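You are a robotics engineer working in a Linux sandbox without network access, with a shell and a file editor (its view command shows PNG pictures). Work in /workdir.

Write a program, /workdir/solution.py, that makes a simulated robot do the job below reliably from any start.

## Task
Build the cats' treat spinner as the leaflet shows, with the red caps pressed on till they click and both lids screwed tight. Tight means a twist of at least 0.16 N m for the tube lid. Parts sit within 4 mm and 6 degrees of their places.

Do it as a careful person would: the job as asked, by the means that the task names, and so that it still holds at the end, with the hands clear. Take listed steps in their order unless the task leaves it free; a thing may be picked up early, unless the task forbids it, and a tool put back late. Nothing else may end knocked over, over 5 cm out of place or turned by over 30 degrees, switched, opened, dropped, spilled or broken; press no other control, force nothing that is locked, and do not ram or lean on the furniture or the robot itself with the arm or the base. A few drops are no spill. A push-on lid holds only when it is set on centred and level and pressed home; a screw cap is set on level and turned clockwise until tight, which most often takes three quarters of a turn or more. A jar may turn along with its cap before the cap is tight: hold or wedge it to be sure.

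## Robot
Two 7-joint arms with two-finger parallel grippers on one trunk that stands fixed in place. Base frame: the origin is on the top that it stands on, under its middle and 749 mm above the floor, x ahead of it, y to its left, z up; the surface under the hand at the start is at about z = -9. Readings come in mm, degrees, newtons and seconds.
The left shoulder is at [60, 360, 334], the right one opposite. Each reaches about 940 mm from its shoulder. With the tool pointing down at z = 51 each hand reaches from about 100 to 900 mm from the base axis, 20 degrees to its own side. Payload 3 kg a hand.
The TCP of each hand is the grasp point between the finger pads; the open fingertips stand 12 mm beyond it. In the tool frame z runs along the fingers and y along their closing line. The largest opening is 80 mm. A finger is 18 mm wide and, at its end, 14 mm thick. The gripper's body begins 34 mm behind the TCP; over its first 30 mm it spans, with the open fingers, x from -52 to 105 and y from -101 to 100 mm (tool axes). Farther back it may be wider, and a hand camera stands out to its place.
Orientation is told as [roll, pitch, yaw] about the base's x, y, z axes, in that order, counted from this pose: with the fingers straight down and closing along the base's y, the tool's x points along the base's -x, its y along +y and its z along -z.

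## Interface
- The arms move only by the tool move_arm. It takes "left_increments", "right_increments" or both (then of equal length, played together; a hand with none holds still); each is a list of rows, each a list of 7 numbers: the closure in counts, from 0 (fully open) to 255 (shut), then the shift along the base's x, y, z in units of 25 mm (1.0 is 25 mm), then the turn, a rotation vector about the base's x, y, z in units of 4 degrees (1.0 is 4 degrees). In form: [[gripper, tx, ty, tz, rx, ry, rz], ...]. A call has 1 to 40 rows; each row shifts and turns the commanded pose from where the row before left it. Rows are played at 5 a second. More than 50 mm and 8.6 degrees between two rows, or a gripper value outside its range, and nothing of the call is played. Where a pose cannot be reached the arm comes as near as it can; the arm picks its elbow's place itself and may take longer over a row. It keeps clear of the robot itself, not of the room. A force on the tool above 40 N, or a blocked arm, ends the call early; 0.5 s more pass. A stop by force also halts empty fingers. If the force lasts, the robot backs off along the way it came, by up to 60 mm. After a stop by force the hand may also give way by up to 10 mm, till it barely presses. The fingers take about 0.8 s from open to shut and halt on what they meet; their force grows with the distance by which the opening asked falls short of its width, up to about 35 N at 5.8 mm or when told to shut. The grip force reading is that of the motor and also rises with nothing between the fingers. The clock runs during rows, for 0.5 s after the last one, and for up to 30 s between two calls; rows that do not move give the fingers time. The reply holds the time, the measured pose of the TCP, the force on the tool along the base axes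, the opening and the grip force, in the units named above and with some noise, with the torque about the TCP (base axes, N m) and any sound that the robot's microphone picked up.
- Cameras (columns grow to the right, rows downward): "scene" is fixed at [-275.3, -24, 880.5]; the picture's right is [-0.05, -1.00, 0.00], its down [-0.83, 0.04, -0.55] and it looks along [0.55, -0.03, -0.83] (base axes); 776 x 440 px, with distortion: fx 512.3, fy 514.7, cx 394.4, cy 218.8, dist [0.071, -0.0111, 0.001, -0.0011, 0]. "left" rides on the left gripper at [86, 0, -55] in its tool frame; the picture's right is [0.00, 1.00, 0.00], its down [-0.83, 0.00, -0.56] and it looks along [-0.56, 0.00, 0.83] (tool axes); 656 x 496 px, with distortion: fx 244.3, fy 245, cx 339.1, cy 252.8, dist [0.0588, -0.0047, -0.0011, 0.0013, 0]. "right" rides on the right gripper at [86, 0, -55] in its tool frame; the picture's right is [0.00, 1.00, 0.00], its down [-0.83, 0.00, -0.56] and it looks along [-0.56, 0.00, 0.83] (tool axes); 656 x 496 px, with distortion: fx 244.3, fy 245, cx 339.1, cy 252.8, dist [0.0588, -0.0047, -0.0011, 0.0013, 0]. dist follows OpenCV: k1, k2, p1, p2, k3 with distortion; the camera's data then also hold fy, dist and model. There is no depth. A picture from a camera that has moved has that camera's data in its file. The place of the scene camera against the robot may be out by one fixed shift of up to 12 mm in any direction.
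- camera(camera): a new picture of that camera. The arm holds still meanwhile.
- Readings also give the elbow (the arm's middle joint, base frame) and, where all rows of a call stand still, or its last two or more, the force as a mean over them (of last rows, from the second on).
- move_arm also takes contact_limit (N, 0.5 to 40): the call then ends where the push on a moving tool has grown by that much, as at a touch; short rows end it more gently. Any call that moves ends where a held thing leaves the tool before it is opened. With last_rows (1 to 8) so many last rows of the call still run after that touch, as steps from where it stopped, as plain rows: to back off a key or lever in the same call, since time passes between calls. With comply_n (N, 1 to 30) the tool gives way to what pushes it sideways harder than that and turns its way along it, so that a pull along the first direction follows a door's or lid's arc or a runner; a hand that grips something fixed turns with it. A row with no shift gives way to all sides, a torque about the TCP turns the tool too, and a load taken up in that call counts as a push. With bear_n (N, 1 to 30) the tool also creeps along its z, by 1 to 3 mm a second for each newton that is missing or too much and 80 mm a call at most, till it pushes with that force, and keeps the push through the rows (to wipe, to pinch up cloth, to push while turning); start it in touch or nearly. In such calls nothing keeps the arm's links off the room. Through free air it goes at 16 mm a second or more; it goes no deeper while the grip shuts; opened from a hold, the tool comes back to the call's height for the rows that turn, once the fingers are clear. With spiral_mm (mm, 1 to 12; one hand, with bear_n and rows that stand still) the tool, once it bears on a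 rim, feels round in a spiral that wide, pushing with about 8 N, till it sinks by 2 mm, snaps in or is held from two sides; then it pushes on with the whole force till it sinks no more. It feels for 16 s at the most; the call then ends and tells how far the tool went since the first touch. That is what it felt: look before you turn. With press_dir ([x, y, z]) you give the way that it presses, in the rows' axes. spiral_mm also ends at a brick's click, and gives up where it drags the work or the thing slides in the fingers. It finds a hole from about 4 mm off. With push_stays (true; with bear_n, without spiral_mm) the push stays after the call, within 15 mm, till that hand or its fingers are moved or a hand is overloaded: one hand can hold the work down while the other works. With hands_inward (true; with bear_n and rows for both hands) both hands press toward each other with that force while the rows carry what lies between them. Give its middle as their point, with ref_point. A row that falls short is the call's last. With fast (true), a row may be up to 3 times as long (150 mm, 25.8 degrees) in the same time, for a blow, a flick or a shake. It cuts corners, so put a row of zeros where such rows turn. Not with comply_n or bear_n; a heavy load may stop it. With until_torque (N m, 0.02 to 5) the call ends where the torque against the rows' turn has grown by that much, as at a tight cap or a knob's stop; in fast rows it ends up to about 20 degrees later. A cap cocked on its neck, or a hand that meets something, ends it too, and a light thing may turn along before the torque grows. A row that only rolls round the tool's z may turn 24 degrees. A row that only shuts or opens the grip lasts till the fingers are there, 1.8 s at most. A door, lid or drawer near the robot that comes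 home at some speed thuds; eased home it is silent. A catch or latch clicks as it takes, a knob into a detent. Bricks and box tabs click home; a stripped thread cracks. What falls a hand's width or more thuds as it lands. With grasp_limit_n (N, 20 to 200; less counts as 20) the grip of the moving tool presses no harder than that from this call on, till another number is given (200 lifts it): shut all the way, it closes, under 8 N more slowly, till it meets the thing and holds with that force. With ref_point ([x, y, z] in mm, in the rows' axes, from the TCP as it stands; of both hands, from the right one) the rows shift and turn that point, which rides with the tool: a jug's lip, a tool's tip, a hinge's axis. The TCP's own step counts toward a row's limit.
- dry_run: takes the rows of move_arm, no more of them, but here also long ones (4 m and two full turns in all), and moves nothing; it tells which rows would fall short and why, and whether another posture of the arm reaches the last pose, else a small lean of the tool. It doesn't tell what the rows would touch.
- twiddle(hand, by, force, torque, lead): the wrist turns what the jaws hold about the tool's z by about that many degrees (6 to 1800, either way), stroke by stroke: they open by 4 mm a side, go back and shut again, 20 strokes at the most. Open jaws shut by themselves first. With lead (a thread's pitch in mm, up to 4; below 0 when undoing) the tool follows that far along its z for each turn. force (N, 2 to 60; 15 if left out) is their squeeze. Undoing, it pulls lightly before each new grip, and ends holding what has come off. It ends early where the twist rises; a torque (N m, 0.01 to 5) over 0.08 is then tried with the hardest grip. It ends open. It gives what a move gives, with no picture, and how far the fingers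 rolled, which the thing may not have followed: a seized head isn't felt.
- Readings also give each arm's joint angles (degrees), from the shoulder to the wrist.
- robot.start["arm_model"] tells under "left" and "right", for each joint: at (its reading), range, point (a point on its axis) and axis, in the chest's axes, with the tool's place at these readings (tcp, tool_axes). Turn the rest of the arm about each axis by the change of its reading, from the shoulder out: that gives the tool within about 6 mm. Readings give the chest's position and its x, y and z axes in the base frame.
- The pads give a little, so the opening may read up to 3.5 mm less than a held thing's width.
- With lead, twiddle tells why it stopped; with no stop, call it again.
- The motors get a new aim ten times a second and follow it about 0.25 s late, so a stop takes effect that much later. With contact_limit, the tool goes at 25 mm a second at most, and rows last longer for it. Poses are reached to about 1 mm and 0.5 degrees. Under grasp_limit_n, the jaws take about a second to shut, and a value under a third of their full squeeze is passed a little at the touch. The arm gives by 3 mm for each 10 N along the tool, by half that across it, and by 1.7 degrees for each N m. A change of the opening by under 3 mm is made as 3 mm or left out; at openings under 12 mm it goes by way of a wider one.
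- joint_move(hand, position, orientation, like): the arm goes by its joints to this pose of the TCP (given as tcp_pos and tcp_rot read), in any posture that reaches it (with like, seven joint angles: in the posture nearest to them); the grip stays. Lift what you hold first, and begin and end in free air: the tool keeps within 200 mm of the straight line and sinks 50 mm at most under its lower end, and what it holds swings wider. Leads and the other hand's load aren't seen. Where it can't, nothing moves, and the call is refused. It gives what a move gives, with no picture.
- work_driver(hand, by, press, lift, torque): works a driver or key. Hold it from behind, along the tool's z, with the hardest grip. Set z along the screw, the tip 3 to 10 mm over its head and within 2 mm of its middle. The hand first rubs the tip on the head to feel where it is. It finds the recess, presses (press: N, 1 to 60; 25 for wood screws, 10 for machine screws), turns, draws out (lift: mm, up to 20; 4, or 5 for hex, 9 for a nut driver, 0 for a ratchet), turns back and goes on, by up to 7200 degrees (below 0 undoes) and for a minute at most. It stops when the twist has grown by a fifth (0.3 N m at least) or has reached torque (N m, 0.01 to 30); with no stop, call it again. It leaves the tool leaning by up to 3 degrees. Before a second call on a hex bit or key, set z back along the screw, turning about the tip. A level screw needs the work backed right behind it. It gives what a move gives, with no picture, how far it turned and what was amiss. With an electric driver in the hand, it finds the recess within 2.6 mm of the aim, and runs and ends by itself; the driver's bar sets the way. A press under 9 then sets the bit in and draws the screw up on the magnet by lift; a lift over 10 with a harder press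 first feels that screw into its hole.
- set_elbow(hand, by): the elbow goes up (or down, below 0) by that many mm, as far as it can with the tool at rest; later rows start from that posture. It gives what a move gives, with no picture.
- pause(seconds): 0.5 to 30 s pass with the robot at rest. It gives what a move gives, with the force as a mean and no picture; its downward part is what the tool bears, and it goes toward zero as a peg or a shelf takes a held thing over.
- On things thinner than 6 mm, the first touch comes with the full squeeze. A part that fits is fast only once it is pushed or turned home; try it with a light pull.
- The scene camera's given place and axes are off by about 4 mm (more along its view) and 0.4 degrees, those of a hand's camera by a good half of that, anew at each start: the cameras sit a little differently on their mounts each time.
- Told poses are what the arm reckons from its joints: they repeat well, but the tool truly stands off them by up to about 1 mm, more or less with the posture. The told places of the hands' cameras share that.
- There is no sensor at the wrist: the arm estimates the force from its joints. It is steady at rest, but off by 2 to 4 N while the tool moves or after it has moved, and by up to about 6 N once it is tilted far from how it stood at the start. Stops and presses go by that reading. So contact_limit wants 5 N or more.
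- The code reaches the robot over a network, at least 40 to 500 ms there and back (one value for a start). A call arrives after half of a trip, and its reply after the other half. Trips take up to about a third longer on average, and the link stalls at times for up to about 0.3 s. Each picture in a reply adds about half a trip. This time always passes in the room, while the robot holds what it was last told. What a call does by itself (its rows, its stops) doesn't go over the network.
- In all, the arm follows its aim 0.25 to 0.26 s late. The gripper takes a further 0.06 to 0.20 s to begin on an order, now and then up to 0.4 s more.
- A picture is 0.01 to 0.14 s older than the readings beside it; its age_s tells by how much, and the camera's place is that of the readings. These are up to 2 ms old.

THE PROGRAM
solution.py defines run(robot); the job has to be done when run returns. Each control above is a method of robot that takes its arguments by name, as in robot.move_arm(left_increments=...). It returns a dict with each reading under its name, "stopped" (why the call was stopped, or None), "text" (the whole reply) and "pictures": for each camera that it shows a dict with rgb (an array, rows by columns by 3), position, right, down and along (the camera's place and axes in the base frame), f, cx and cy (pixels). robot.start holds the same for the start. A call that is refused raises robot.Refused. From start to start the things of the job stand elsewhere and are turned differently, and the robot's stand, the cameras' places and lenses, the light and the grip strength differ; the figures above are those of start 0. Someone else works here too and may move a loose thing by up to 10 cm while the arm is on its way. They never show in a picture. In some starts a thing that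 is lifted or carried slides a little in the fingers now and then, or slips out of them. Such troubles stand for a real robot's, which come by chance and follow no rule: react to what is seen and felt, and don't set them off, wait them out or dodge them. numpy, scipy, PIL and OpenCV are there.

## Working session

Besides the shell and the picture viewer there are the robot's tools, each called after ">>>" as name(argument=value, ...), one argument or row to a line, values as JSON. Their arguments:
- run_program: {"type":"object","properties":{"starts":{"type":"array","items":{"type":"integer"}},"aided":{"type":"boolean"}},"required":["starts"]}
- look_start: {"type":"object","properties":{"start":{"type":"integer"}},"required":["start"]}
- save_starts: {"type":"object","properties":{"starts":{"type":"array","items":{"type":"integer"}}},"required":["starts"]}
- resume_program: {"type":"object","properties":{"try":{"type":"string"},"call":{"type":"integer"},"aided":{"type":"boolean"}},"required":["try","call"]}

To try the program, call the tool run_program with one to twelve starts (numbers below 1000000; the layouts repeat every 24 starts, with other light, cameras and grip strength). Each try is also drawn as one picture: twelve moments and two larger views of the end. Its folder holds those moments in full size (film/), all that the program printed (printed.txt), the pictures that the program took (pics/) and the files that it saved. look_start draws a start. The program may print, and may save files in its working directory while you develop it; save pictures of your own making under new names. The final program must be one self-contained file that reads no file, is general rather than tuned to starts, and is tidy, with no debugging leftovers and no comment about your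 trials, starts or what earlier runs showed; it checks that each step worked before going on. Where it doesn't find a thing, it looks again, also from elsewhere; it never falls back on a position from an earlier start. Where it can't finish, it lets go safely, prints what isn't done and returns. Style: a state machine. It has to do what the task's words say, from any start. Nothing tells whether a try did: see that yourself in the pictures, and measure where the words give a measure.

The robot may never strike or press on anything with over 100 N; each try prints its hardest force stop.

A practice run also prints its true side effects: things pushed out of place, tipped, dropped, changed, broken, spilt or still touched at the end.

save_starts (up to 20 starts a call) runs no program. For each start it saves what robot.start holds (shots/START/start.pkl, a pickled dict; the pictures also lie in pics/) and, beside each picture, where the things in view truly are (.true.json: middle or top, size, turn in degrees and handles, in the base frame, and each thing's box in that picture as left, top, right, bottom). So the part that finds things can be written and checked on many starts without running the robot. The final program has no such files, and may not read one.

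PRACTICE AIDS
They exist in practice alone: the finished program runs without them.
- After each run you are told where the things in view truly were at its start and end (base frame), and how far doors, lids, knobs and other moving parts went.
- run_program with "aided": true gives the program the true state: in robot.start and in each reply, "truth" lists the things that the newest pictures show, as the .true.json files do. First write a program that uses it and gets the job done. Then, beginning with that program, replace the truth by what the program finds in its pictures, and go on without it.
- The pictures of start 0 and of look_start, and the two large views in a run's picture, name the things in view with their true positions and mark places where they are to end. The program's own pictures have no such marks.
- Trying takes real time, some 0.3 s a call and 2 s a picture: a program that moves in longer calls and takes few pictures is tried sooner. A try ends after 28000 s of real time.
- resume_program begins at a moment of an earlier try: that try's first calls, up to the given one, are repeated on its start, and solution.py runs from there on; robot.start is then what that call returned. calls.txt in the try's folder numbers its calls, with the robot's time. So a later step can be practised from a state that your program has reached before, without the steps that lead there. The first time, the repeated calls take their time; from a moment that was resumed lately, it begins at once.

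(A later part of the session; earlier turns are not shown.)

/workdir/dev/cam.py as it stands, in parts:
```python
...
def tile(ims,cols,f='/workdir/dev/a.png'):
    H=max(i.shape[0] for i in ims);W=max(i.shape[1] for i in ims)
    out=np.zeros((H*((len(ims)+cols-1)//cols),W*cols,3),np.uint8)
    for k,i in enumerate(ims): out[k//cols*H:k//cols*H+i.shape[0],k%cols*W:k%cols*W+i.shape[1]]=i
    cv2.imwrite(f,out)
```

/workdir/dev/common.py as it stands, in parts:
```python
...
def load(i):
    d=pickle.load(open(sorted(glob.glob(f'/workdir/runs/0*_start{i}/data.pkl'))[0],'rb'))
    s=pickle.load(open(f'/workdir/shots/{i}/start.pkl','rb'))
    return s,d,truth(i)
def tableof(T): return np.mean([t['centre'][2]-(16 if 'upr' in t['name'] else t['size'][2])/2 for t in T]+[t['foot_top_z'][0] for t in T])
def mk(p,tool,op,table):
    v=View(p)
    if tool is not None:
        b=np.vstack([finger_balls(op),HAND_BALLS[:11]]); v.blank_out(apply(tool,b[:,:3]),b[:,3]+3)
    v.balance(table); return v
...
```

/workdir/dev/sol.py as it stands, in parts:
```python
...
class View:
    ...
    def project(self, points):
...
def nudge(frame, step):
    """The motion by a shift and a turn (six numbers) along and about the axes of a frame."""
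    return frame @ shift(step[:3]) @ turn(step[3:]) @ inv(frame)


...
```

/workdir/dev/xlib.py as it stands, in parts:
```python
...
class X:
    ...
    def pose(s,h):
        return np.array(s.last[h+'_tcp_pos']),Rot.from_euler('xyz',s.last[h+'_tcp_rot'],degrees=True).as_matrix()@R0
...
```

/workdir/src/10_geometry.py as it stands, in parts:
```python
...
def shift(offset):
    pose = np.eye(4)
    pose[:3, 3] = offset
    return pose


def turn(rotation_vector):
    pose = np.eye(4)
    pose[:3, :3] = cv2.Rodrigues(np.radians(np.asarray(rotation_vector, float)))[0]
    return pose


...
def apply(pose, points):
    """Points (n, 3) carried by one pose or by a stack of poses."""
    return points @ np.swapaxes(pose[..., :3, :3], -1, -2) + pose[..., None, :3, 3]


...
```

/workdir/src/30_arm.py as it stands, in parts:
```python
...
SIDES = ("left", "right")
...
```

```bash
cd /workdir && cat src/60_hands.py dev/collect.py dev/common.py dev/t.py dev/lay.py dev/cam.py dev/mont.py
```

```text
# ---------------------------------------------------------------- moving

PARKED = {"left": np.array([45., -45, 0, 105, 0, 135, 0]), "right": np.array([0., -45, 0, 105, 0, 135, 0])}


class Setback(Exception):
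    """A step did not work; the state machine decides how to go on."""


def tool_at(position, yaw=0, pitch=0):
    return shift(position) @ turn(yaw * Z) @ turn(pitch * Y) @ TOOL_DOWN


class Hands:
    """The robot's controls in terms of poses, with the latest readings."""

    def __init__(self, robot):
        self.robot, self.reading = robot, robot.start
        self.arms = {side: Arm(side, robot.start) for side in SIDES}
        self.closure = dict.fromkeys(SIDES, 0)
        self.sounds = []

    def tool(self, side):
        pose = shift(self.reading[side + "_tcp_pos"])
        pose[:3, :3] = Rotation.from_euler("xyz", self.reading[side + "_tcp_rot"], degrees=True).as_matrix()
        return pose @ TOOL_DOWN

    def posture(self, side):
        return np.array(self.reading[side + "_joint angles"])

    def force(self, side):
        return np.array(self.reading[side + "_wrist_force"])

    def opening(self, side):
        return self.reading[side + "_opening"]

    def call(self, control, **arguments):
        """Runs a control and tells whether it ran to its end."""
        try:
            self.reading = getattr(self.robot, control)(**arguments)
        except self.robot.Refused as refusal:
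            raise Setback(f"{control} was refused: {refusal}") from None
        self.sounds += [line for line in self.reading["text"].splitlines() if line.startswith("heard")]
        return not self.reading["stopped"]

    def rows(self, side, tools, step):
        rows, last = [], self.tool(side)
        for tool in tools:
            offset, rotation = place_of(tool) - place_of(last), turn_of(tool @ inv(last))
            count = min(int(max(norm(offset) / step, norm(rotation) / 7)) + 1, 36 // len(tools))
            rows += [[self.closure[side], *(offset / count / 25).tolist(),
                      *(rotation / count / 4).tolist()]] * count
            last = tool
        return rows

    def move(self, side, *tools, step=30, rest=0, **options):
        """Goes straight through these poses, then stands still for some rows."""
        rows = self.rows(side, tools, step) + [[self.closure[side], 0, 0, 0, 0, 0, 0]] * rest
        return self.call("move_arm", **{side + "_increments": rows}, **options)

    def move_by(self, side, offset, **options):
        return self.move(side, shift(offset) @ self.tool(side), **options)

    def can_move(self, side, *tools):
        reply = self.robot.dry_run(**{side + "_increments": self.rows(side, tools, 30)})
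        return "fall short" not in reply["text"]

    def grip(self, side, opening):
        closure = int(round(255 * (1 - opening / 80)))
        if closure != self.closure[side]:
            self.closure[side] = closure
            self.move(side, rest=1)

    def swing(self, side, posture):
        """Goes by the joints, in legs short enough for the tool to stay near a straight line."""
        arm, start = self.arms[side], self.posture(side)
        tips = place_of(arm.frames(np.linspace(start, posture, 15))[:, 7])
        if (norm(tips - np.linspace(tips[0], tips[-1], 15), axis=1).max() > 120
                or tips[:, 2].min() < min(tips[0, 2], tips[-1, 2]) - 25):
            return self.swing(side, (start + posture) / 2) and self.swing(side, posture)
        tool = arm.tool(posture)
        angles = Rotation.from_matrix((tool @ TOOL_DOWN)[:3, :3]).as_euler("xyz", degrees=True)
        return self.call("joint_move", hand=side, position=place_of(tool).tolist(),
                         orientation=angles.tolist(), like=posture.tolist())


import pickle,time
def log(*a): print(*a,file=open('log.txt','a'))
LOOKOUTS={'right':[((350,-330,430),-15,10),((380,-520,430),-50,20),((380,-150,430),50,20),((270,-110,400),110,25)],
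 'left':[((380,60,430),-30,10),((250,110,400),-110,25),((350,170,440),35,15)]}
def run(robot):
    np.set_printoptions(precision=1,suppress=True,linewidth=150)
    H=Hands(robot); data=[]
    def pic(side,tag):
        r=robot.camera(camera=side); data.append((tag,side,r['pictures'][side],H.tool(side) if side!='scene' else None,H.opening(side) if side!='scene' else None))
    walls=[Solid(turn(a*Z)@shift((d+500,0,0)),np.array([500,2000,2000]),False) for a,d in((0,720),(25,640),(45,590))]
    def goto(side,tool,solids,q=None):
        o=OTHER[side]; room=Room(H.arms[side],solids,H.arms[o].balls(H.posture(o))[0][0],80)
        t=time.time()
        if q is None:
            Q,c=room.postures_along([tool])
            if not len(Q): log('no posture'); return False
            k=np.argmin(c+norm(Q-H.posture(side),axis=1)/200); q=Q[k]
            if c[k]>4: return False
        w=room.way(H.posture(side),q)
        if w is None: log('no way'); return False
        t=time.time()-t
        for p in w[1:]:
            try: H.swing(side,p)
            except Setback as e: log(e); return False
        log(side,len(w),round(t,2),H.reading['time'],q,H.posture(side)-q,H.reading['stopped'])
        return True
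    for s in SIDES:
        p=place_of(H.tool(s)); H.move_by(s,[min(0,max(-120,430-p[0])),0,420-p[2]])
    high=walls+[box((1300,0,0),(1800,3000,560)),box((0,0,0),(3000,3000,240))]
    goto('left',None,high,PARKED['left'])
    b=[t for t in robot.start['truth'] if 'board' in t['name']][0]; l=[t for t in robot.start['truth'] if 'leaf' in t['name']][0]
    low=walls+[box((0,0,0),(3000,3000,210)),Solid(shift(l['centre'])@turn(l['yaw']*Z),np.array(l['size'])/2,False)]
    for s in('right','left'):
        for p,y,t in LOOKOUTS[s]:
            if goto(s,tool_at(p,y,t),high): pic(s,'survey')
        H.grip(s,20); pic(s,'f20'); H.grip(s,80)
        n=0
        for y,t in ((0,0),(90,10),(-90,10),(30,50),(180,10),(-60,45),(60,-10)):
            y+=40 if s=='right' else -40
            T=tool_at((0,0,0),y,t); T=shift([*b['centre'][:2],20])@T@shift(-(np.array([86,0,-55])+230*np.array([-.36,0,.93])))
            if n<4 and goto(s,T,low): H.move(s,rest=1); pic(s,'board'); n+=1
        goto(s,None,low,PARKED[s])
    pic('scene','survey');pic('left','park');pic('right','park')
    pickle.dump(data,open('data.pkl','wb'))
from sol import *
import pickle,glob,time,json,sys
from lay import truth
from cam import tile
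np.set_printoptions(precision=2,suppress=True,linewidth=170)
def load(i):
    d=pickle.load(open(sorted(glob.glob(f'/workdir/runs/0*_start{i}/data.pkl'))[0],'rb'))
    s=pickle.load(open(f'/workdir/shots/{i}/start.pkl','rb'))
    return s,d,truth(i)
def tableof(T): return np.mean([t['centre'][2]-(16 if 'upr' in t['name'] else t['size'][2])/2 for t in T]+[t['foot_top_z'][0] for t in T])
def mk(p,tool,op,table):
    v=View(p)
    if tool is not None:
        b=np.vstack([finger_balls(op),HAND_BALLS[:11]]); v.blank_out(apply(tool,b[:,:3]),b[:,3]+3)
    v.balance(table); return v
def draw(v,items,k=3,pad=25):
    P=[v.project(v.edges_seen(o,p,ot)[0]) for o,p,ot in items]; A=np.vstack(P)
    x0,y0=np.maximum(A.min(0)-pad,0).astype(int);x1,y1=(A.max(0)+pad).astype(int)
    im=np.clip(v.rgb[y0:y1,x0:x1,::-1],0,255).astype(np.uint8); k=min(k,600/max(im.shape))
    im=cv2.resize(im,None,fx=k,fy=k,interpolation=cv2.INTER_CUBIC)
    for Q,c in zip(P,[(0,255,0),(255,255,0),(255,0,255)]*5):
        for q in Q: cv2.circle(im,tuple((((q-[x0,y0]+.5)*k-.5)*16).astype(int).tolist()),12,c,-1,cv2.LINE_AA,4)
    return im
from common import *
# multi-view hand-eye calibration on the board
from scipy.optimize import least_squares
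out={};ims=[]
for i in range(13):
  s,d,T=load(i); tz=tableof(T); b=T[0]
  B=shift([*b['centre'][:2],tz])@turn(b['yaw']*Z)
  for side in SIDES:
    vs=[mk(p,t,o,tz) for tag,sd,p,t,o in d if tag=='board' and sd==side]
    if len(vs)<3: continue
    fs=[seek_edges([v],SHAPES['board'],B,B,[6,6,6,.9,.9,1]) for v in vs]
    fs=[fit_edges([v],SHAPES['board'],f.pose,B,[6,6,6,2,2,2]) for v,f in zip(vs,fs)]
    def res(x):
        D=nudge(np.eye(4),x[:6]);Bb=nudge(B,np.r_[x[6:9],0,0,x[9]])@B;r=[]
        for v,f in zip(vs,fs):
            E=inv(Bb)@v.pose@D@inv(v.pose)@f.pose; r+=[*place_of(E)/.4,*turn_of(E)/.15]
        return np.r_[r,x[:3]/4,x[3:6]/.3,x[6:9]/.7]
    r=least_squares(res,np.zeros(10)); print(i,side,len(vs),r.x,np.array([f.agreement for f in fs]),'rms',np.sqrt((r.fun[:-9].reshape(-1,2,3)**2).mean((0,2)))*[.4,.15])
    out[i,side]=r.x[:6]
    if i in(0,1,4) and side=='left': ims.append(draw(vs[0],[(SHAPES['board'],fs[0].pose,())]))
pickle.dump(out,open('cal.pkl','wb'));tile(ims,3)
import pickle,json,numpy as np,cv2,glob,os
def truth(i):
    out=[]
    for c in ('scene','left','right'):
        for t in json.load(open(f'/workdir/shots/{i}/pics/000_{c}.true.json'))['things']:
            if not any(o['name']==t['name'] and o['centre']==t['centre'] for o in out): out.append(t)
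    return out
if __name__=='__main__':
  ims=[]
  for i in list(range(24))+[24,25,48,49]:
    T=truth(i); s=pickle.load(open(f'shots/{i}/start.pkl','rb'))
    im=np.full((330,420,3),255,np.uint8)
    P=lambda x,y:(int(190-y*0.3),int(290-x*0.3))
    for y in (360,-360): cv2.circle(im,P(60,y),30,(128,128,128),1)
    cv2.circle(im,P(0,0),3,(0,0,0),1)
    for h in('left','right'): cv2.drawMarker(im,P(*s[h+'_tcp_pos'][:2]),(255,0,0))
    for t in T:
        a=np.radians(t['yaw']);sz=t['size'];c=np.array(t['centre'][:2])
        if 'upright' in t['name']: sz=[135,40]
        u=np.array([np.cos(a),np.sin(a)]);v=np.array([-u[1],u[0]])
        pts=[P(*(c+u*sz[0]/2*p+v*sz[1]/2*q)) for p,q in((1,1),(1,-1),(-1,-1),(-1,1))]
        col={'spinner board':(0,160,200),'slotted upright':(0,80,160),'treat tube':(128,128,0),'end cap':(0,0,255),'tube lid':(0,0,0)}.get(t['name'],(200,0,200))
        cv2.polylines(im,[np.array(pts)],True,col,1)
    cv2.putText(im,str(i),(5,20),0,0.6,(0,0,0));cv2.rectangle(im,(0,0),(419,329),(0,0,0))
    ims.append(im)
    b=[t for t in T if 'board' in t['name']];l=[t for t in T if 'leaf' in t['name']]
    print(i,len(T),[(t['centre'],t['yaw'],t['size'],t['foot_top_z']) for t in b],[(t['centre'][:2],t['yaw']) for t in l],set((t['name'][-4:],tuple(t['size']),t['tilt']) for t in T if t not in b+l)-{('ight',(16,40,135),90),('tube',(76,44,95),0),(' cap',(23,47,17),0),(' lid',(50,50,16),0)},s['pictures']['left']['f'],s['pictures']['left']['rgb'].shape)
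  cv2.imwrite('dev/lay.png',np.vstack([np.hstack(ims[r*4:r*4+4]) for r in range(6)]))
import numpy as np,cv2,json
class Cam:
    def __init__(s,f):
        j=json.load(open(f[:-4]+'.json')); s.im=cv2.imread(f)
        s.p=np.array(j['position']); s.R=np.array([j['right'],j['down'],j['along']]); s.K=np.array([[j['f'],0,j['cx']],[0,j['fy'],j['cy']],[0,0,1]]); s.d=np.array(j['dist'],float)
    def proj(s,P):
        P=np.asarray(P,float); q=(P.reshape(-1,3)-s.p)@s.R.T
        return cv2.projectPoints(q,np.zeros(3),np.zeros(3),s.K,s.d)[0].reshape(P.shape[:-1]+(2,))
    def rect(s,o,u,v,w,h,k=6,grid=10):
        a,b=np.meshgrid(np.arange(-w*k,w*k+1)/k,np.arange(-h*k,h*k+1)/k)
        uv=s.proj(np.array(o)+a[...,None]*u+b[...,None]*v).astype(np.float32)
        im=cv2.remap(s.im,uv[...,0],uv[...,1],cv2.INTER_CUBIC)
        m=((np.abs(a%grid)<1e-6)&(np.round(b*k)%4==0))|((np.abs(b%grid)<1e-6)&(np.round(a*k)%4==0)); im[m]=(0,255,0)
        im[(a==0)|(b==0)]=(255,255,0)
        return im
def U(a): a=np.radians(a); return np.array([np.cos(a),np.sin(a),0])
def tile(ims,cols,f='/workdir/dev/a.png'):
    H=max(i.shape[0] for i in ims);W=max(i.shape[1] for i in ims)
    out=np.zeros((H*((len(ims)+cols-1)//cols),W*cols,3),np.uint8)
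    for k,i in enumerate(ims): out[k//cols*H:k//cols*H+i.shape[0],k%cols*W:k%cols*W+i.shape[1]]=i
    cv2.imwrite(f,out)
import sys,cv2,numpy as np
# usage: mont.py cols scale files[:x0,y0,x1,y1]...
cols=int(sys.argv[1]);sc=float(sys.argv[2]);ims=[]
for f in sys.argv[3:]:
    c=None
    if ':' in f: f,c=f.split(':');c=list(map(int,c.split(',')))
    im=cv2.imread(f)
    if c: im=im[c[1]:c[3],c[0]:c[2]]
    im=cv2.resize(im,None,fx=sc,fy=sc,interpolation=cv2.INTER_CUBIC if sc>1 else cv2.INTER_AREA)
    cv2.putText(im,f.split('/')[-1][:-4],(3,12),0,0.45,(0,255,255));ims.append(im)
H=max(i.shape[0] for i in ims);W=max(i.shape[1] for i in ims)
out=np.zeros((H*((len(ims)+cols-1)//cols),W*cols,3),np.uint8)
for k,i in enumerate(ims): out[k//cols*H:k//cols*H+i.shape[0],k%cols*W:k%cols*W+i.shape[1]]=i
cv2.imwrite('/workdir/dev/a.png',out)
```

View /workdir/dev/a.png

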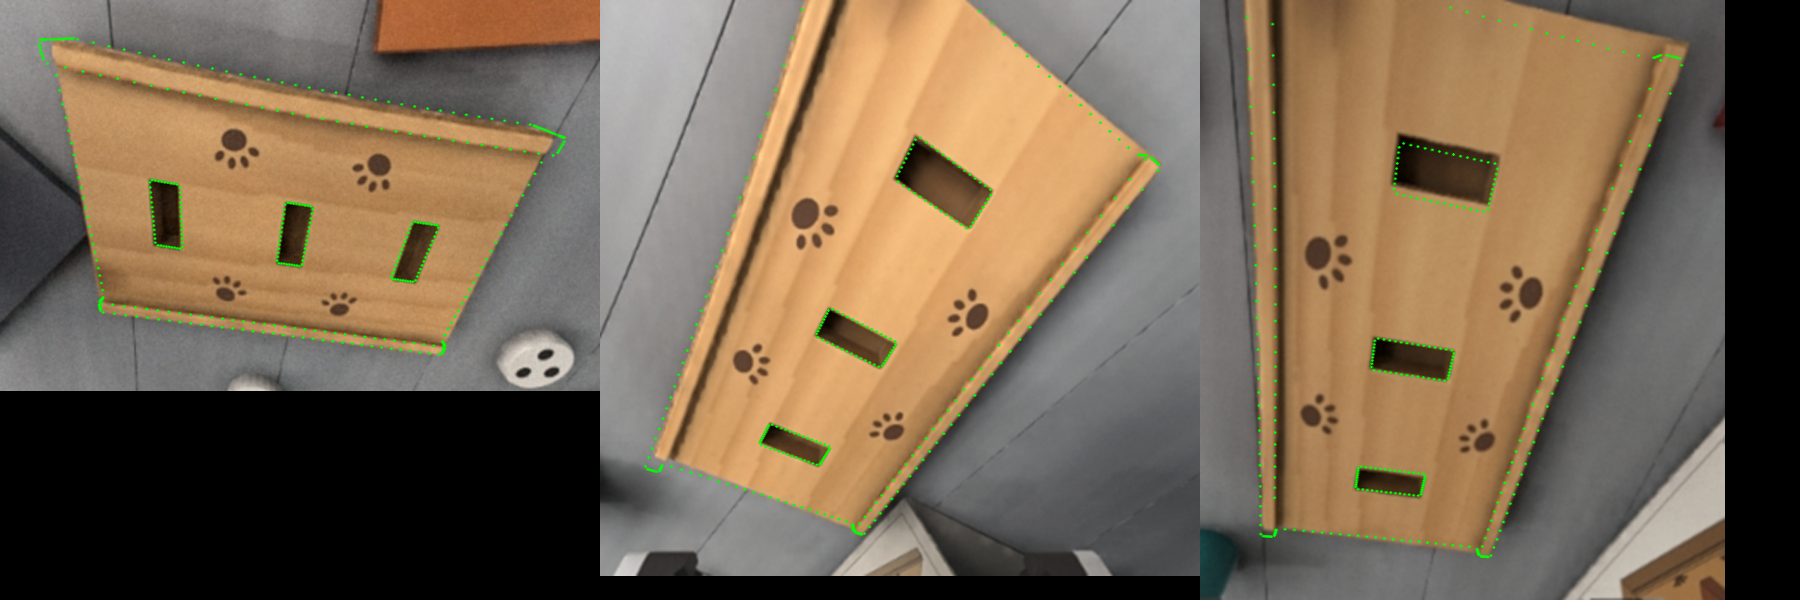

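```bash
cd /workdir/dev && time python t.py; ls ../runs/009_start1/pics | head -50; cat ../shots/1/pics/000_scene.true.json | head -c 1500
```

```text
0 left 4 [ -3.68 -11.65  -6.43  -2.     0.96  -0.54   0.5   -0.14  -0.89   1.14] [0.69 0.67 0.7  0.7 ] rms [1.99 1.67]
0 right 3 [ 5.73 -6.93 -3.91 -1.43 -1.64  2.48  0.56  1.13 -1.   -1.92] [0.75 0.81 0.63] rms [0.53 2.11]
1 left 4 [ -2.61 -13.71  -5.23  -3.24  -0.15   2.73  -0.15   0.54   0.29  -1.99] [0.79 0.72 0.74 0.75] rms [0.96 2.39]
1 right 4 [-3.72  0.56 -1.92  0.08  2.08 -1.63 -0.2  -0.71 -0.67  2.48] [0.64 0.6  0.62 0.78] rms [1.79 1.61]
2 left 4 [  3.86 -12.96  -7.38  -2.69   0.11  -1.13   0.38   0.08   0.6    0.88] [0.61 0.73 0.76 0.61] rms [2.08 1.88]
2 right 4 [-1.68  2.   -3.89  0.17  0.84 -1.58  0.48 -0.71 -0.68  1.4 ] [0.73 0.63 0.63 0.83] rms [1.73 1.73]
3 left 4 [ 0.77 -8.07 -4.19 -1.92 -0.46  0.03 -0.76 -0.5   0.71 -0.57] [0.57 0.71 0.75 0.63] rms [1.91 2.26]
3 right 4 [ 4.98  2.59  0.59  0.22 -0.12 -1.65  0.15  1.   -0.71  1.49] [0.67 0.64 0.73 0.83] rms [1.79 1.97]
4 left 4 [  0.79 -10.67  -4.73  -2.24   0.15   1.59  -0.06   0.48   1.19  -1.21] [0.66 0.74 0.7  0.62] rms [2.26 2.04]
4 right 4 [ 1.49 -6.4   0.57 -1.8   0.03 -0.17  0.18  0.16 -0.56  0.1 ] [0.68 0.68 0.7  0.71] rms [2.15 1.31]
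5 left 4 [ -9.74 -13.95  -2.71  -3.01   2.46  -1.24   0.24   0.36   0.23   1.83] [0.76 0.75 0.75 0.73] rms [1.22 2.32]
5 right 4 [-5.03 -7.68 -1.06 -1.81  1.15 -0.55  0.28 -0.34 -0.34  0.48] [0.75 0.73 0.71 0.77] rms [0.8  2.74]
6 left 4 [ -5.24 -16.01  -3.76  -3.39   0.46   3.18   0.48   0.02   0.45  -2.82] [0.7  0.76 0.72 0.77] rms [0.91 2.42]
6 right 4 [ 3.9   3.65 -3.47  0.2   0.39 -2.27  0.67  0.31 -1.02  1.73] [0.69 0.62 0.67 0.8 ] rms [1.88 1.52]
7 left 4 [ -1.27 -12.26  -6.52  -2.25   1.18  -1.01  -0.1    1.19  -0.66   0.87] [0.71 0.66 0.68 0.72] rms [1.86 1.99]
8 left 4 [ 1.05 -8.15 -2.54 -2.34 -0.62  3.03  0.42  0.07  0.22 -3.63] [0.79 0.7  0.71 0.68] rms [1.75 2.27]
8 right 4 [ 7.18  4.28  0.31  1.06 -0.39 -3.48 -0.01 -0.58  0.22  2.4 ] [0.78 0.61 0.66 0.8 ] rms [1.65 1.55]
9 left 3 [-8.99 -7.59 -3.28 -2.03  2.02 -1.23 -0.19  1.46  0.18  1.14] [0.75 0.77 0.75] rms [0.48 2.77]
10 left 4 [-4.21  0.75 -4.12  0.66  1.41 -2.22  0.06  0.24 -0.88  2.53] [0.7  0.68 0.66 0.75] rms [1.74 1.5 ]
10 right 3 [ 2.35 -1.38  2.54 -0.6  -0.41  0.18 -0.75 -0.5  -1.33 -0.5 ] [0.73 0.82 0.76] rms [0.56 2.68]
11 left 4 [-3.71 -7.83 -5.28 -2.01  1.31 -0.42 -0.26  0.33 -0.99  1.41] [0.72 0.68 0.7  0.69] rms [2.04 1.67]
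11 right 4 [ 4.02 -6.4  -9.05 -2.07 -0.12  0.06 -0.45  0.26  1.06  0.13] [0.7  0.72 0.7  0.69] rms [2.32 1.79]
12 left 4 [-2.22 -7.6  -0.71 -2.13  0.78 -1.38 -0.31 -0.6  -0.64  1.37] [0.79 0.66 0.63 0.77] rms [2.12 1.92]
12 right 4 [  0.57 -11.44  -6.74  -2.96  -0.51   1.25   0.36  -0.42   0.09  -1.28] [0.77 0.73 0.72 0.74] rms [0.72 2.15]
000_left.json
000_left.png
000_right.json
000_right.png
000_scene.json
000_scene.png
006_right.json
006_right.png
008_right.json
008_right.png
011_right.json
011_right.png
013_right.json
013_right.png
016_right.json
016_right.png
021_right.json
021_right.png
024_right.json
024_right.png
029_right.json
029_right.png
034_right.json
034_right.png
039_left.json
039_left.png
042_left.json
042_left.png
044_left.json
044_left.png
047_left.json
047_left.png
052_left.json
052_left.png
056_left.json
056_left.png
060_left.json
060_left.png
064_left.json
064_left.png
067_scene.json
067_scene.png
068_left.json
068_left.png
069_right.json
069_right.png
{"time_s": 0.0, "things": [{"name": "spinner board", "centre": [461.0, -145.0, 13.0], "size": [250.0, 150.0, 33.0], "yaw": -69.0, "tilt": 0, "foot_top_z": [-4.0, 29.0], "box": [341, 136, 464, 244]}, {"name": "slotted upright", "centre": [180.0, 178.0, 4.0], "size": [16.0, 40.0, 135.0], "yaw": -14.0, "tilt": 90, "foot_top_z": [-4.0, 12.0], "box": [297, 323, 327, 402]}, {"name": "slotted upright", "centre": [337.0, 115.0, 4.0], "size": [16.0, 40.0, 135.0], "yaw": 4.0, "tilt": 90, "foot_top_z": [-4.0, 12.0], "box": [294, 247, 338, 310]}, {"name": "slotted upright", "centre": [261.0, -87.0, 4.0], "size": [16.0, 40.0, 135.0], "yaw": 25.0, "tilt": 90, "foot_top_z": [-4.0, 12.0], "box": [389, 244, 451, 298]}, {"name": "treat tube", "centre": [413.0, -370.0, 44.0], "size": [76.0, 44.0, 95.0], "yaw": -92.0, "tilt":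 0, "foot_top_z": [-4.0, 91.0], "box": [488, 141, 518, 181]}, {"name": "treat tube", "centre": [482.0, -557.0, 44.0], "size": [76.0, 44.0, 95.0], "yaw": 73.0, "tilt": 0, "foot_top_z": [-4.0, 91.0], "box": [538, 94, 571, 134]}, {"name": "end cap", "centre": [585.0, 181.0, 5.0], "size": [23.0, 47.0, 17.0], "yaw": -65.0, "tilt": 0, "foot_top_z": [-4.0, 13.0], "box": [239, 187, 262, 208]}, {"name": "end cap", "centre": [393.0, 309.0, 5.0], "size": [23.0, 47.0, 17.0], "yaw": 15.0, "tilt": 0, "foot_top_z": [-4.0, 13.0], "box": [199, 279, 228, 304]}, {"name": "end cap", "centre": [331.0, 311.0, 5.0], "size": [23.0, 47.0, 17.0], "yaw": 119.0, "tilt": 0, "foot_top_z": [-4.0, 13.0], "
real	0m9.524s
user	0m16.812s
sys	0m0.425s
```

```bash
cd /workdir/dev && cat > t2.py <<'EOF'
from common import *
def rect(v,F,w,h,k):
    a,b=np.meshgrid(np.arange(-w*k,w*k+1)/k,np.arange(-h*k,h*k+1)/k)
    P=apply(F,np.stack([a.ravel(),b.ravel(),0*a.ravel()],1)).reshape(a.shape+(3,))
    return cv2.remap(v.rgb,v.project(P).astype(np.float32),None,cv2.INTER_CUBIC)
if __name__=='__main__':
  ims=[]
  for i in (1,4,6):
    s,d,T=load(i); tz=tableof(T); b=T[0]
    B=shift([*b['centre'][:2],tz])@turn(b['yaw']*Z)
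    vs=[mk(p,t,o,tz) for tag,sd,p,t,o in d if tag=='board' and sd=='right']
    for v in vs[:3]: ims.append(np.clip(rect(v,B@shift(25*Z),135,85,2)[...,::-1],0,255).astype(np.uint8))
  tile(ims,3)
EOF
python t2.py
```

```text
(no output)
```

View /workdir/dev/a.png

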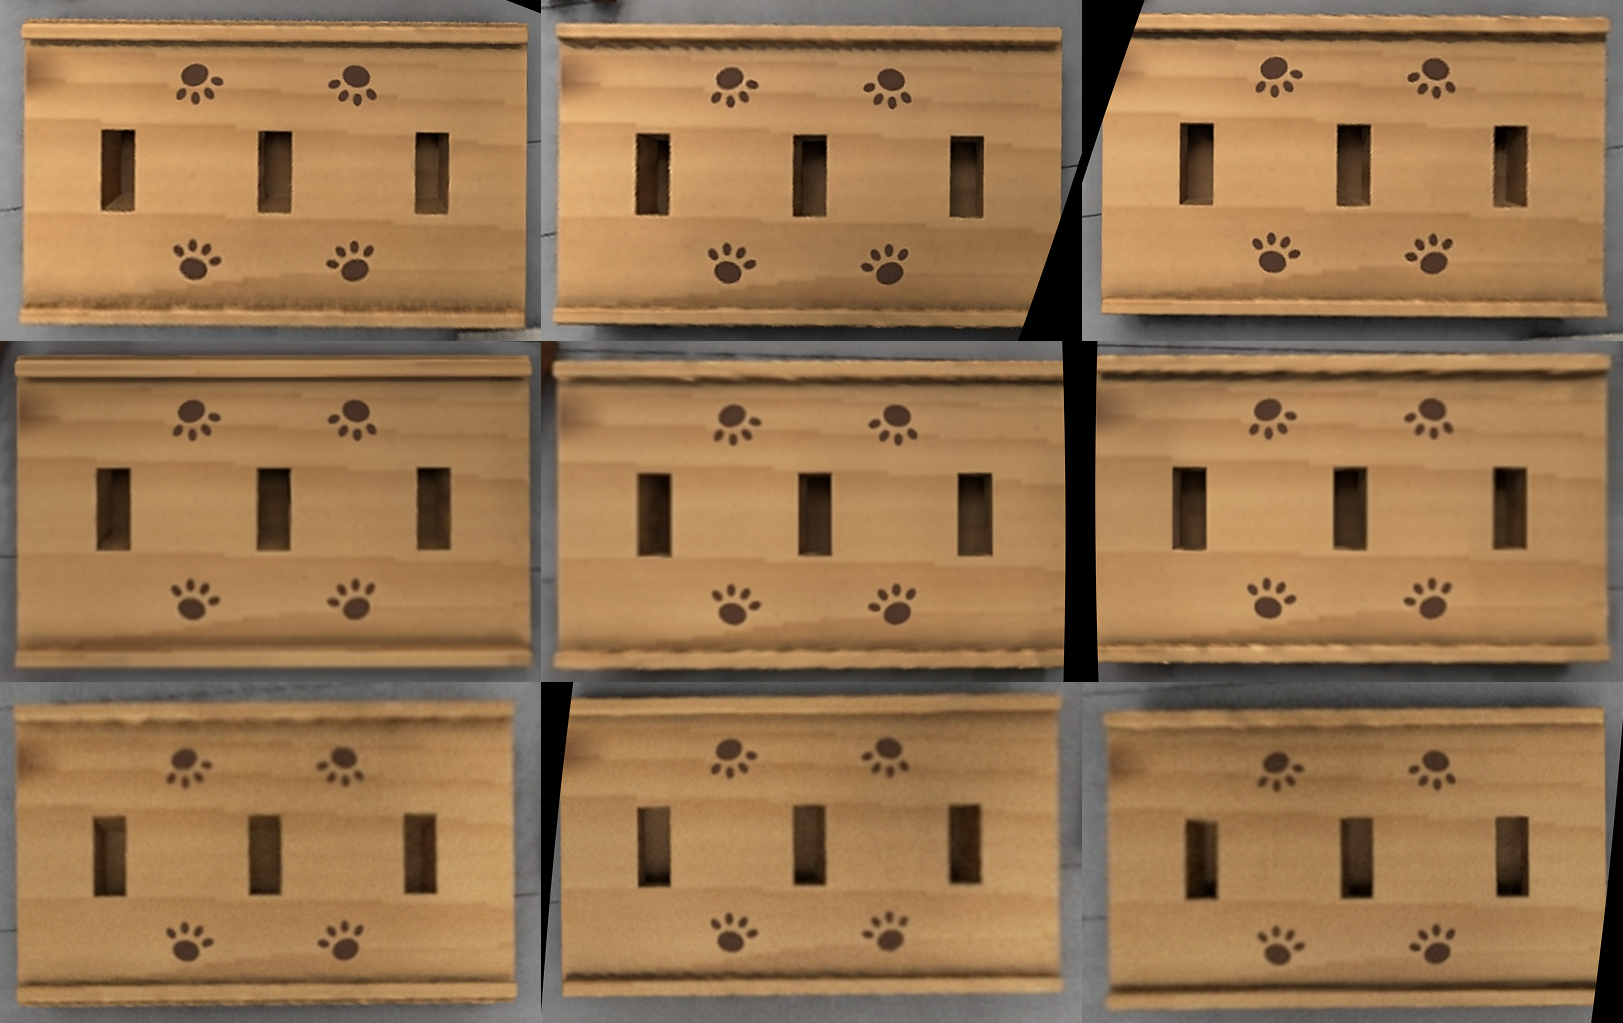

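```bash
cd /workdir/dev && cat > t3.py <<'EOF'
from common import *
from t2 import rect
from scipy.optimize import least_squares
from scipy import ndimage as ni
obs=[];Bs={};ref=None
for i in range(13):
  s,d,T=load(i); tz=tableof(T); b=T[0]
  B=Bs[i]=shift([*b['centre'][:2],tz])@turn(b['yaw']*Z)
  for tag,sd,p,t,o in d:
    if tag!='board': continue
    v=mk(p,t,o,tz); F=B@shift(28*Z); im=rect(v,F,70,66,4)[...,0]
    bg=cv2.medianBlur(im.clip(0,255).astype(np.uint8),121)+1.; r=1-im/bg
    L,n=ni.label(r>.3); P=[]
    for k in range(1,n+1):
        m=L==k;a=m.sum()/16
        if 8<a<160:
            y,x=ni.center_of_mass(m*(r-.3)); q=np.array([x/4-70,y/4-66,0])
            if 25<abs(q[1])<56 and 22<abs(q[0])<58:P.append(q)
    P=np.array(P)
    if len(P)!=20: print('skip',i,sd,len(P));continue
    c=P-P.mean(0)
    if ref is None: ref=c
    idx=np.argmin(norm(ref[:,None]-c,axis=2),1)
    if len(set(idx))<20: continue
    px=v.project(apply(F,P[idx])); v.rgb=None; obs.append((i,sd,v,v.pose.copy(),px))
keys=sorted({o[:2] for o in obs})
pts=ref+28*Z; sol={}
for it in range(8):
  allr=[];dz=[];dxy=[]
  for i in range(13):
    def res(x,full=False):
        r=[];Bb=nudge(Bs[i],np.r_[x[12:15],0,0,x[15]])@Bs[i]
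        for j,sd,v,p0,px in obs:
            if j!=i: continue
            k=SIDES.index(sd)*6; v.pose=p0@nudge(np.eye(4),x[k:k+6]); e=v.project(apply(Bb,pts))-px
            if full:
                J=np.stack([v.project(apply(Bb,pts+a))-px-e for a in (X,Y)],-1); allr.append(-np.linalg.solve(J,e[...,None])[...,0])
            r+=list(((e-e.mean(0))/.2).ravel())+list(e.mean(0)/.5)
        return np.r_[r,x[:3]/5,x[3:6]/1,x[6:9]/5,x[9:12]/1]
    r=least_squares(res,sol.get(i,np.zeros(16))); sol[i]=r.x; res(r.x,True); dz.append(r.x[14])
    if it==7: print(i,r.x,np.sqrt(np.mean(r.fun**2)))
  pts[:,:2]+=np.mean(allr,0); pts[:,2]+=np.mean(dz); pts=apply(turn(np.mean([x[15] for x in sol.values()])*Z),pts)
  print(pts[0],np.abs(pts).mean(0))
print(pts)
pickle.dump((obs,Bs,pts,sol),open('ba.pkl','wb'))
EOF
time python t3.py
```

```text
[-39.31 -46.89  27.29] [37.14 40.45 27.29]
[-39.37 -46.85  27.38] [37.13 40.45 27.38]
[-39.38 -46.86  27.38] [37.13 40.44 27.38]
[-39.39 -46.87  27.38] [37.12 40.44 27.38]
[-39.4  -46.87  27.38] [37.12 40.43 27.38]
[-39.41 -46.88  27.38] [37.11 40.42 27.38]
[-39.41 -46.89  27.38] [37.1  40.42 27.38]
0 [ 0.33 -4.85  1.23 -0.22 -0.15  0.09  0.46 -2.88 -1.05  0.09  0.06  0.27  0.55 -0.    0.69  0.25] 0.2968524140987086
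1 [-1.91 -2.24  1.87 -0.08  0.2   0.13  1.48 -0.8   5.08 -0.03  0.25  0.07  0.06  0.43 -0.63  0.64] 0.30503187683035293
2 [ 4.12 -3.47  0.69  0.06 -0.06  0.19 -0.29 -1.01  2.42 -0.27  0.15 -0.02  0.45 -0.54 -0.04 -0.12] 0.30747636638624326
3 [-1.21 -2.6   3.85 -0.22  0.1  -0.18  3.83 -0.74  4.5  -0.13 -0.12  0.17 -0.34 -0.19  0.54 -0.07] 0.2861717491689211
4 [ 2.03 -4.38  6.15 -0.11  0.14  0.09  1.46 -0.88 10.61  0.06  0.06 -0.27  0.09  0.44 -1.19  0.34] 0.32882503972418814
5 [-1.43 -3.46  4.43 -0.05  0.06  0.16 -0.08 -0.62  4.5   0.27 -0.17  0.02  0.18  0.6  -0.76 -0.32] 0.3270318863144331
6 [-0.83 -3.37  2.46 -0.14 -0.12  0.28  3.01  1.53  2.46 -0.04  0.02 -0.05  0.59  0.01  0.6  -0.31] 0.2936491974223447
7 [ 2.42 -2.86 -0.43 -0.1   0.08 -0.28  0.93 -0.24  7.71 -0.05  0.18  0.24  0.03  0.84  2.67 -0.05] 0.3574644216968967
8 [-0.57 -1.15  5.56 -0.24  0.45 -0.06  1.44 -1.11  5.07 -0.02  0.32 -0.3  -0.04 -0.26 -0.19 -0.24] 0.30313734682954124
9 [-0.9  -1.89  2.33 -0.38 -0.15  0.04  1.4  -0.02  2.44  0.12  0.13 -0.27  0.06 -0.08 -0.37 -0.36] 0.24842631081051428
10 [-1.25 -3.26  1.04 -0.11 -0.03  0.49  0.08  0.12  5.33 -0.04  0.17  0.04  0.1  -0.31  0.43 -0.23] 0.2947134696619583
11 [ 0.94 -2.02  5.3  -0.15 -0.02  0.28  3.07 -1.02  3.22 -0.04  0.11 -0.01 -0.26  0.38 -2.53  0.38] 0.2543685180741982
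12 [-0.73 -0.67  6.75 -0.29  0.03 -0.05 -0.23 -1.21 -1.61 -0.23 -0.02 -0.05 -0.04 -0.05  0.79  0.15] 0.3546095128893069
[-39.42 -46.89  27.39] [37.1  40.41 27.39]
[[-39.42 -46.89  27.39]
 [ 38.96 -47.09  27.39]
 [-28.44 -44.07  27.39]
 [ 28.37 -43.28  27.39]
 [-32.4  -38.13  27.39]
 [-45.81 -37.73  27.39]
 [ 46.21 -38.51  27.39]
 [ 32.83 -37.66  27.39]
 [-38.94 -35.77  27.39]
 [ 39.57 -35.93  27.39]
 [-39.75  35.75  27.39]
 [ 38.75  35.54  27.39]
 [-33.02  37.54  27.39]
 [ 45.61  37.55  27.39]
 [-46.38  38.39  27.39]
 [ 32.22  37.94  27.39]
 [-28.56  43.1   27.39]
 [-39.2   46.8   27.39]
 [ 39.23  46.68  27.39]
 [ 28.27  43.88  27.39]]
real	0m9.424s
user	0m13.913s
sys	0m0.515s
```

```bash
cd /workdir/dev && cat > t4.py <<'EOF'
from common import *
from t2 import rect
obs,Bs,pts,sol=pickle.load(open('ba.pkl','rb'))
acc=0;w=0;k=6
for i in range(13):
  s,d,T=load(i); tz=tableof(T); x=sol[i];Bb=nudge(Bs[i],np.r_[x[12:15],0,0,x[15]])@Bs[i]
  for tag,sd,p,t,o in d:
    if tag!='board': continue
    v=mk(p,t,o,tz); j=SIDES.index(sd)*6; v.pose=v.pose@nudge(np.eye(4),x[j:j+6])
    im=rect(v,Bb@shift(pts.mean(0)),135,85,k); v.rgb=v.usable.astype(np.float32); m=(rect(v,Bb@shift(pts.mean(0)),135,85,k)>.99)[...,None]
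    acc=acc+im*m;w=w+m
im=acc/np.maximum(w,1); cv2.imwrite('a.png',im[...,::-1].clip(0,255))
def peaks(p,o,th):
    g=norm(np.diff(p,axis=0),axis=1); out=[]
    for n in range(6,len(g)-6):
        if g[n]==g[n-6:n+7].max() and g[n]>th: ww=g[n-4:n+5]**3; out.append(((ww@np.arange(n-4,n+5))/ww.sum()+.5)/k-o)
    return np.array(out)
print(peaks(im[70*k:100*k].mean(0),135,3));print(peaks(im[:,130*k:140*k].mean(1),85,2))
EOF
time python t4.py
```

```text
[-121.95  -84.33  -68.13   -8.08    8.06   68.11   84.26  121.92]
[-73.26 -65.13 -60.75 -19.86  19.78  22.11  60.57  65.58  73.21][ WARN:0@22.916] global loadsave.cpp:1063 imwrite_ Unsupported depth image for selected encoder is fallbacked to CV_8U.

real	0m23.128s
user	0m40.578s
sys	0m3.634s
```

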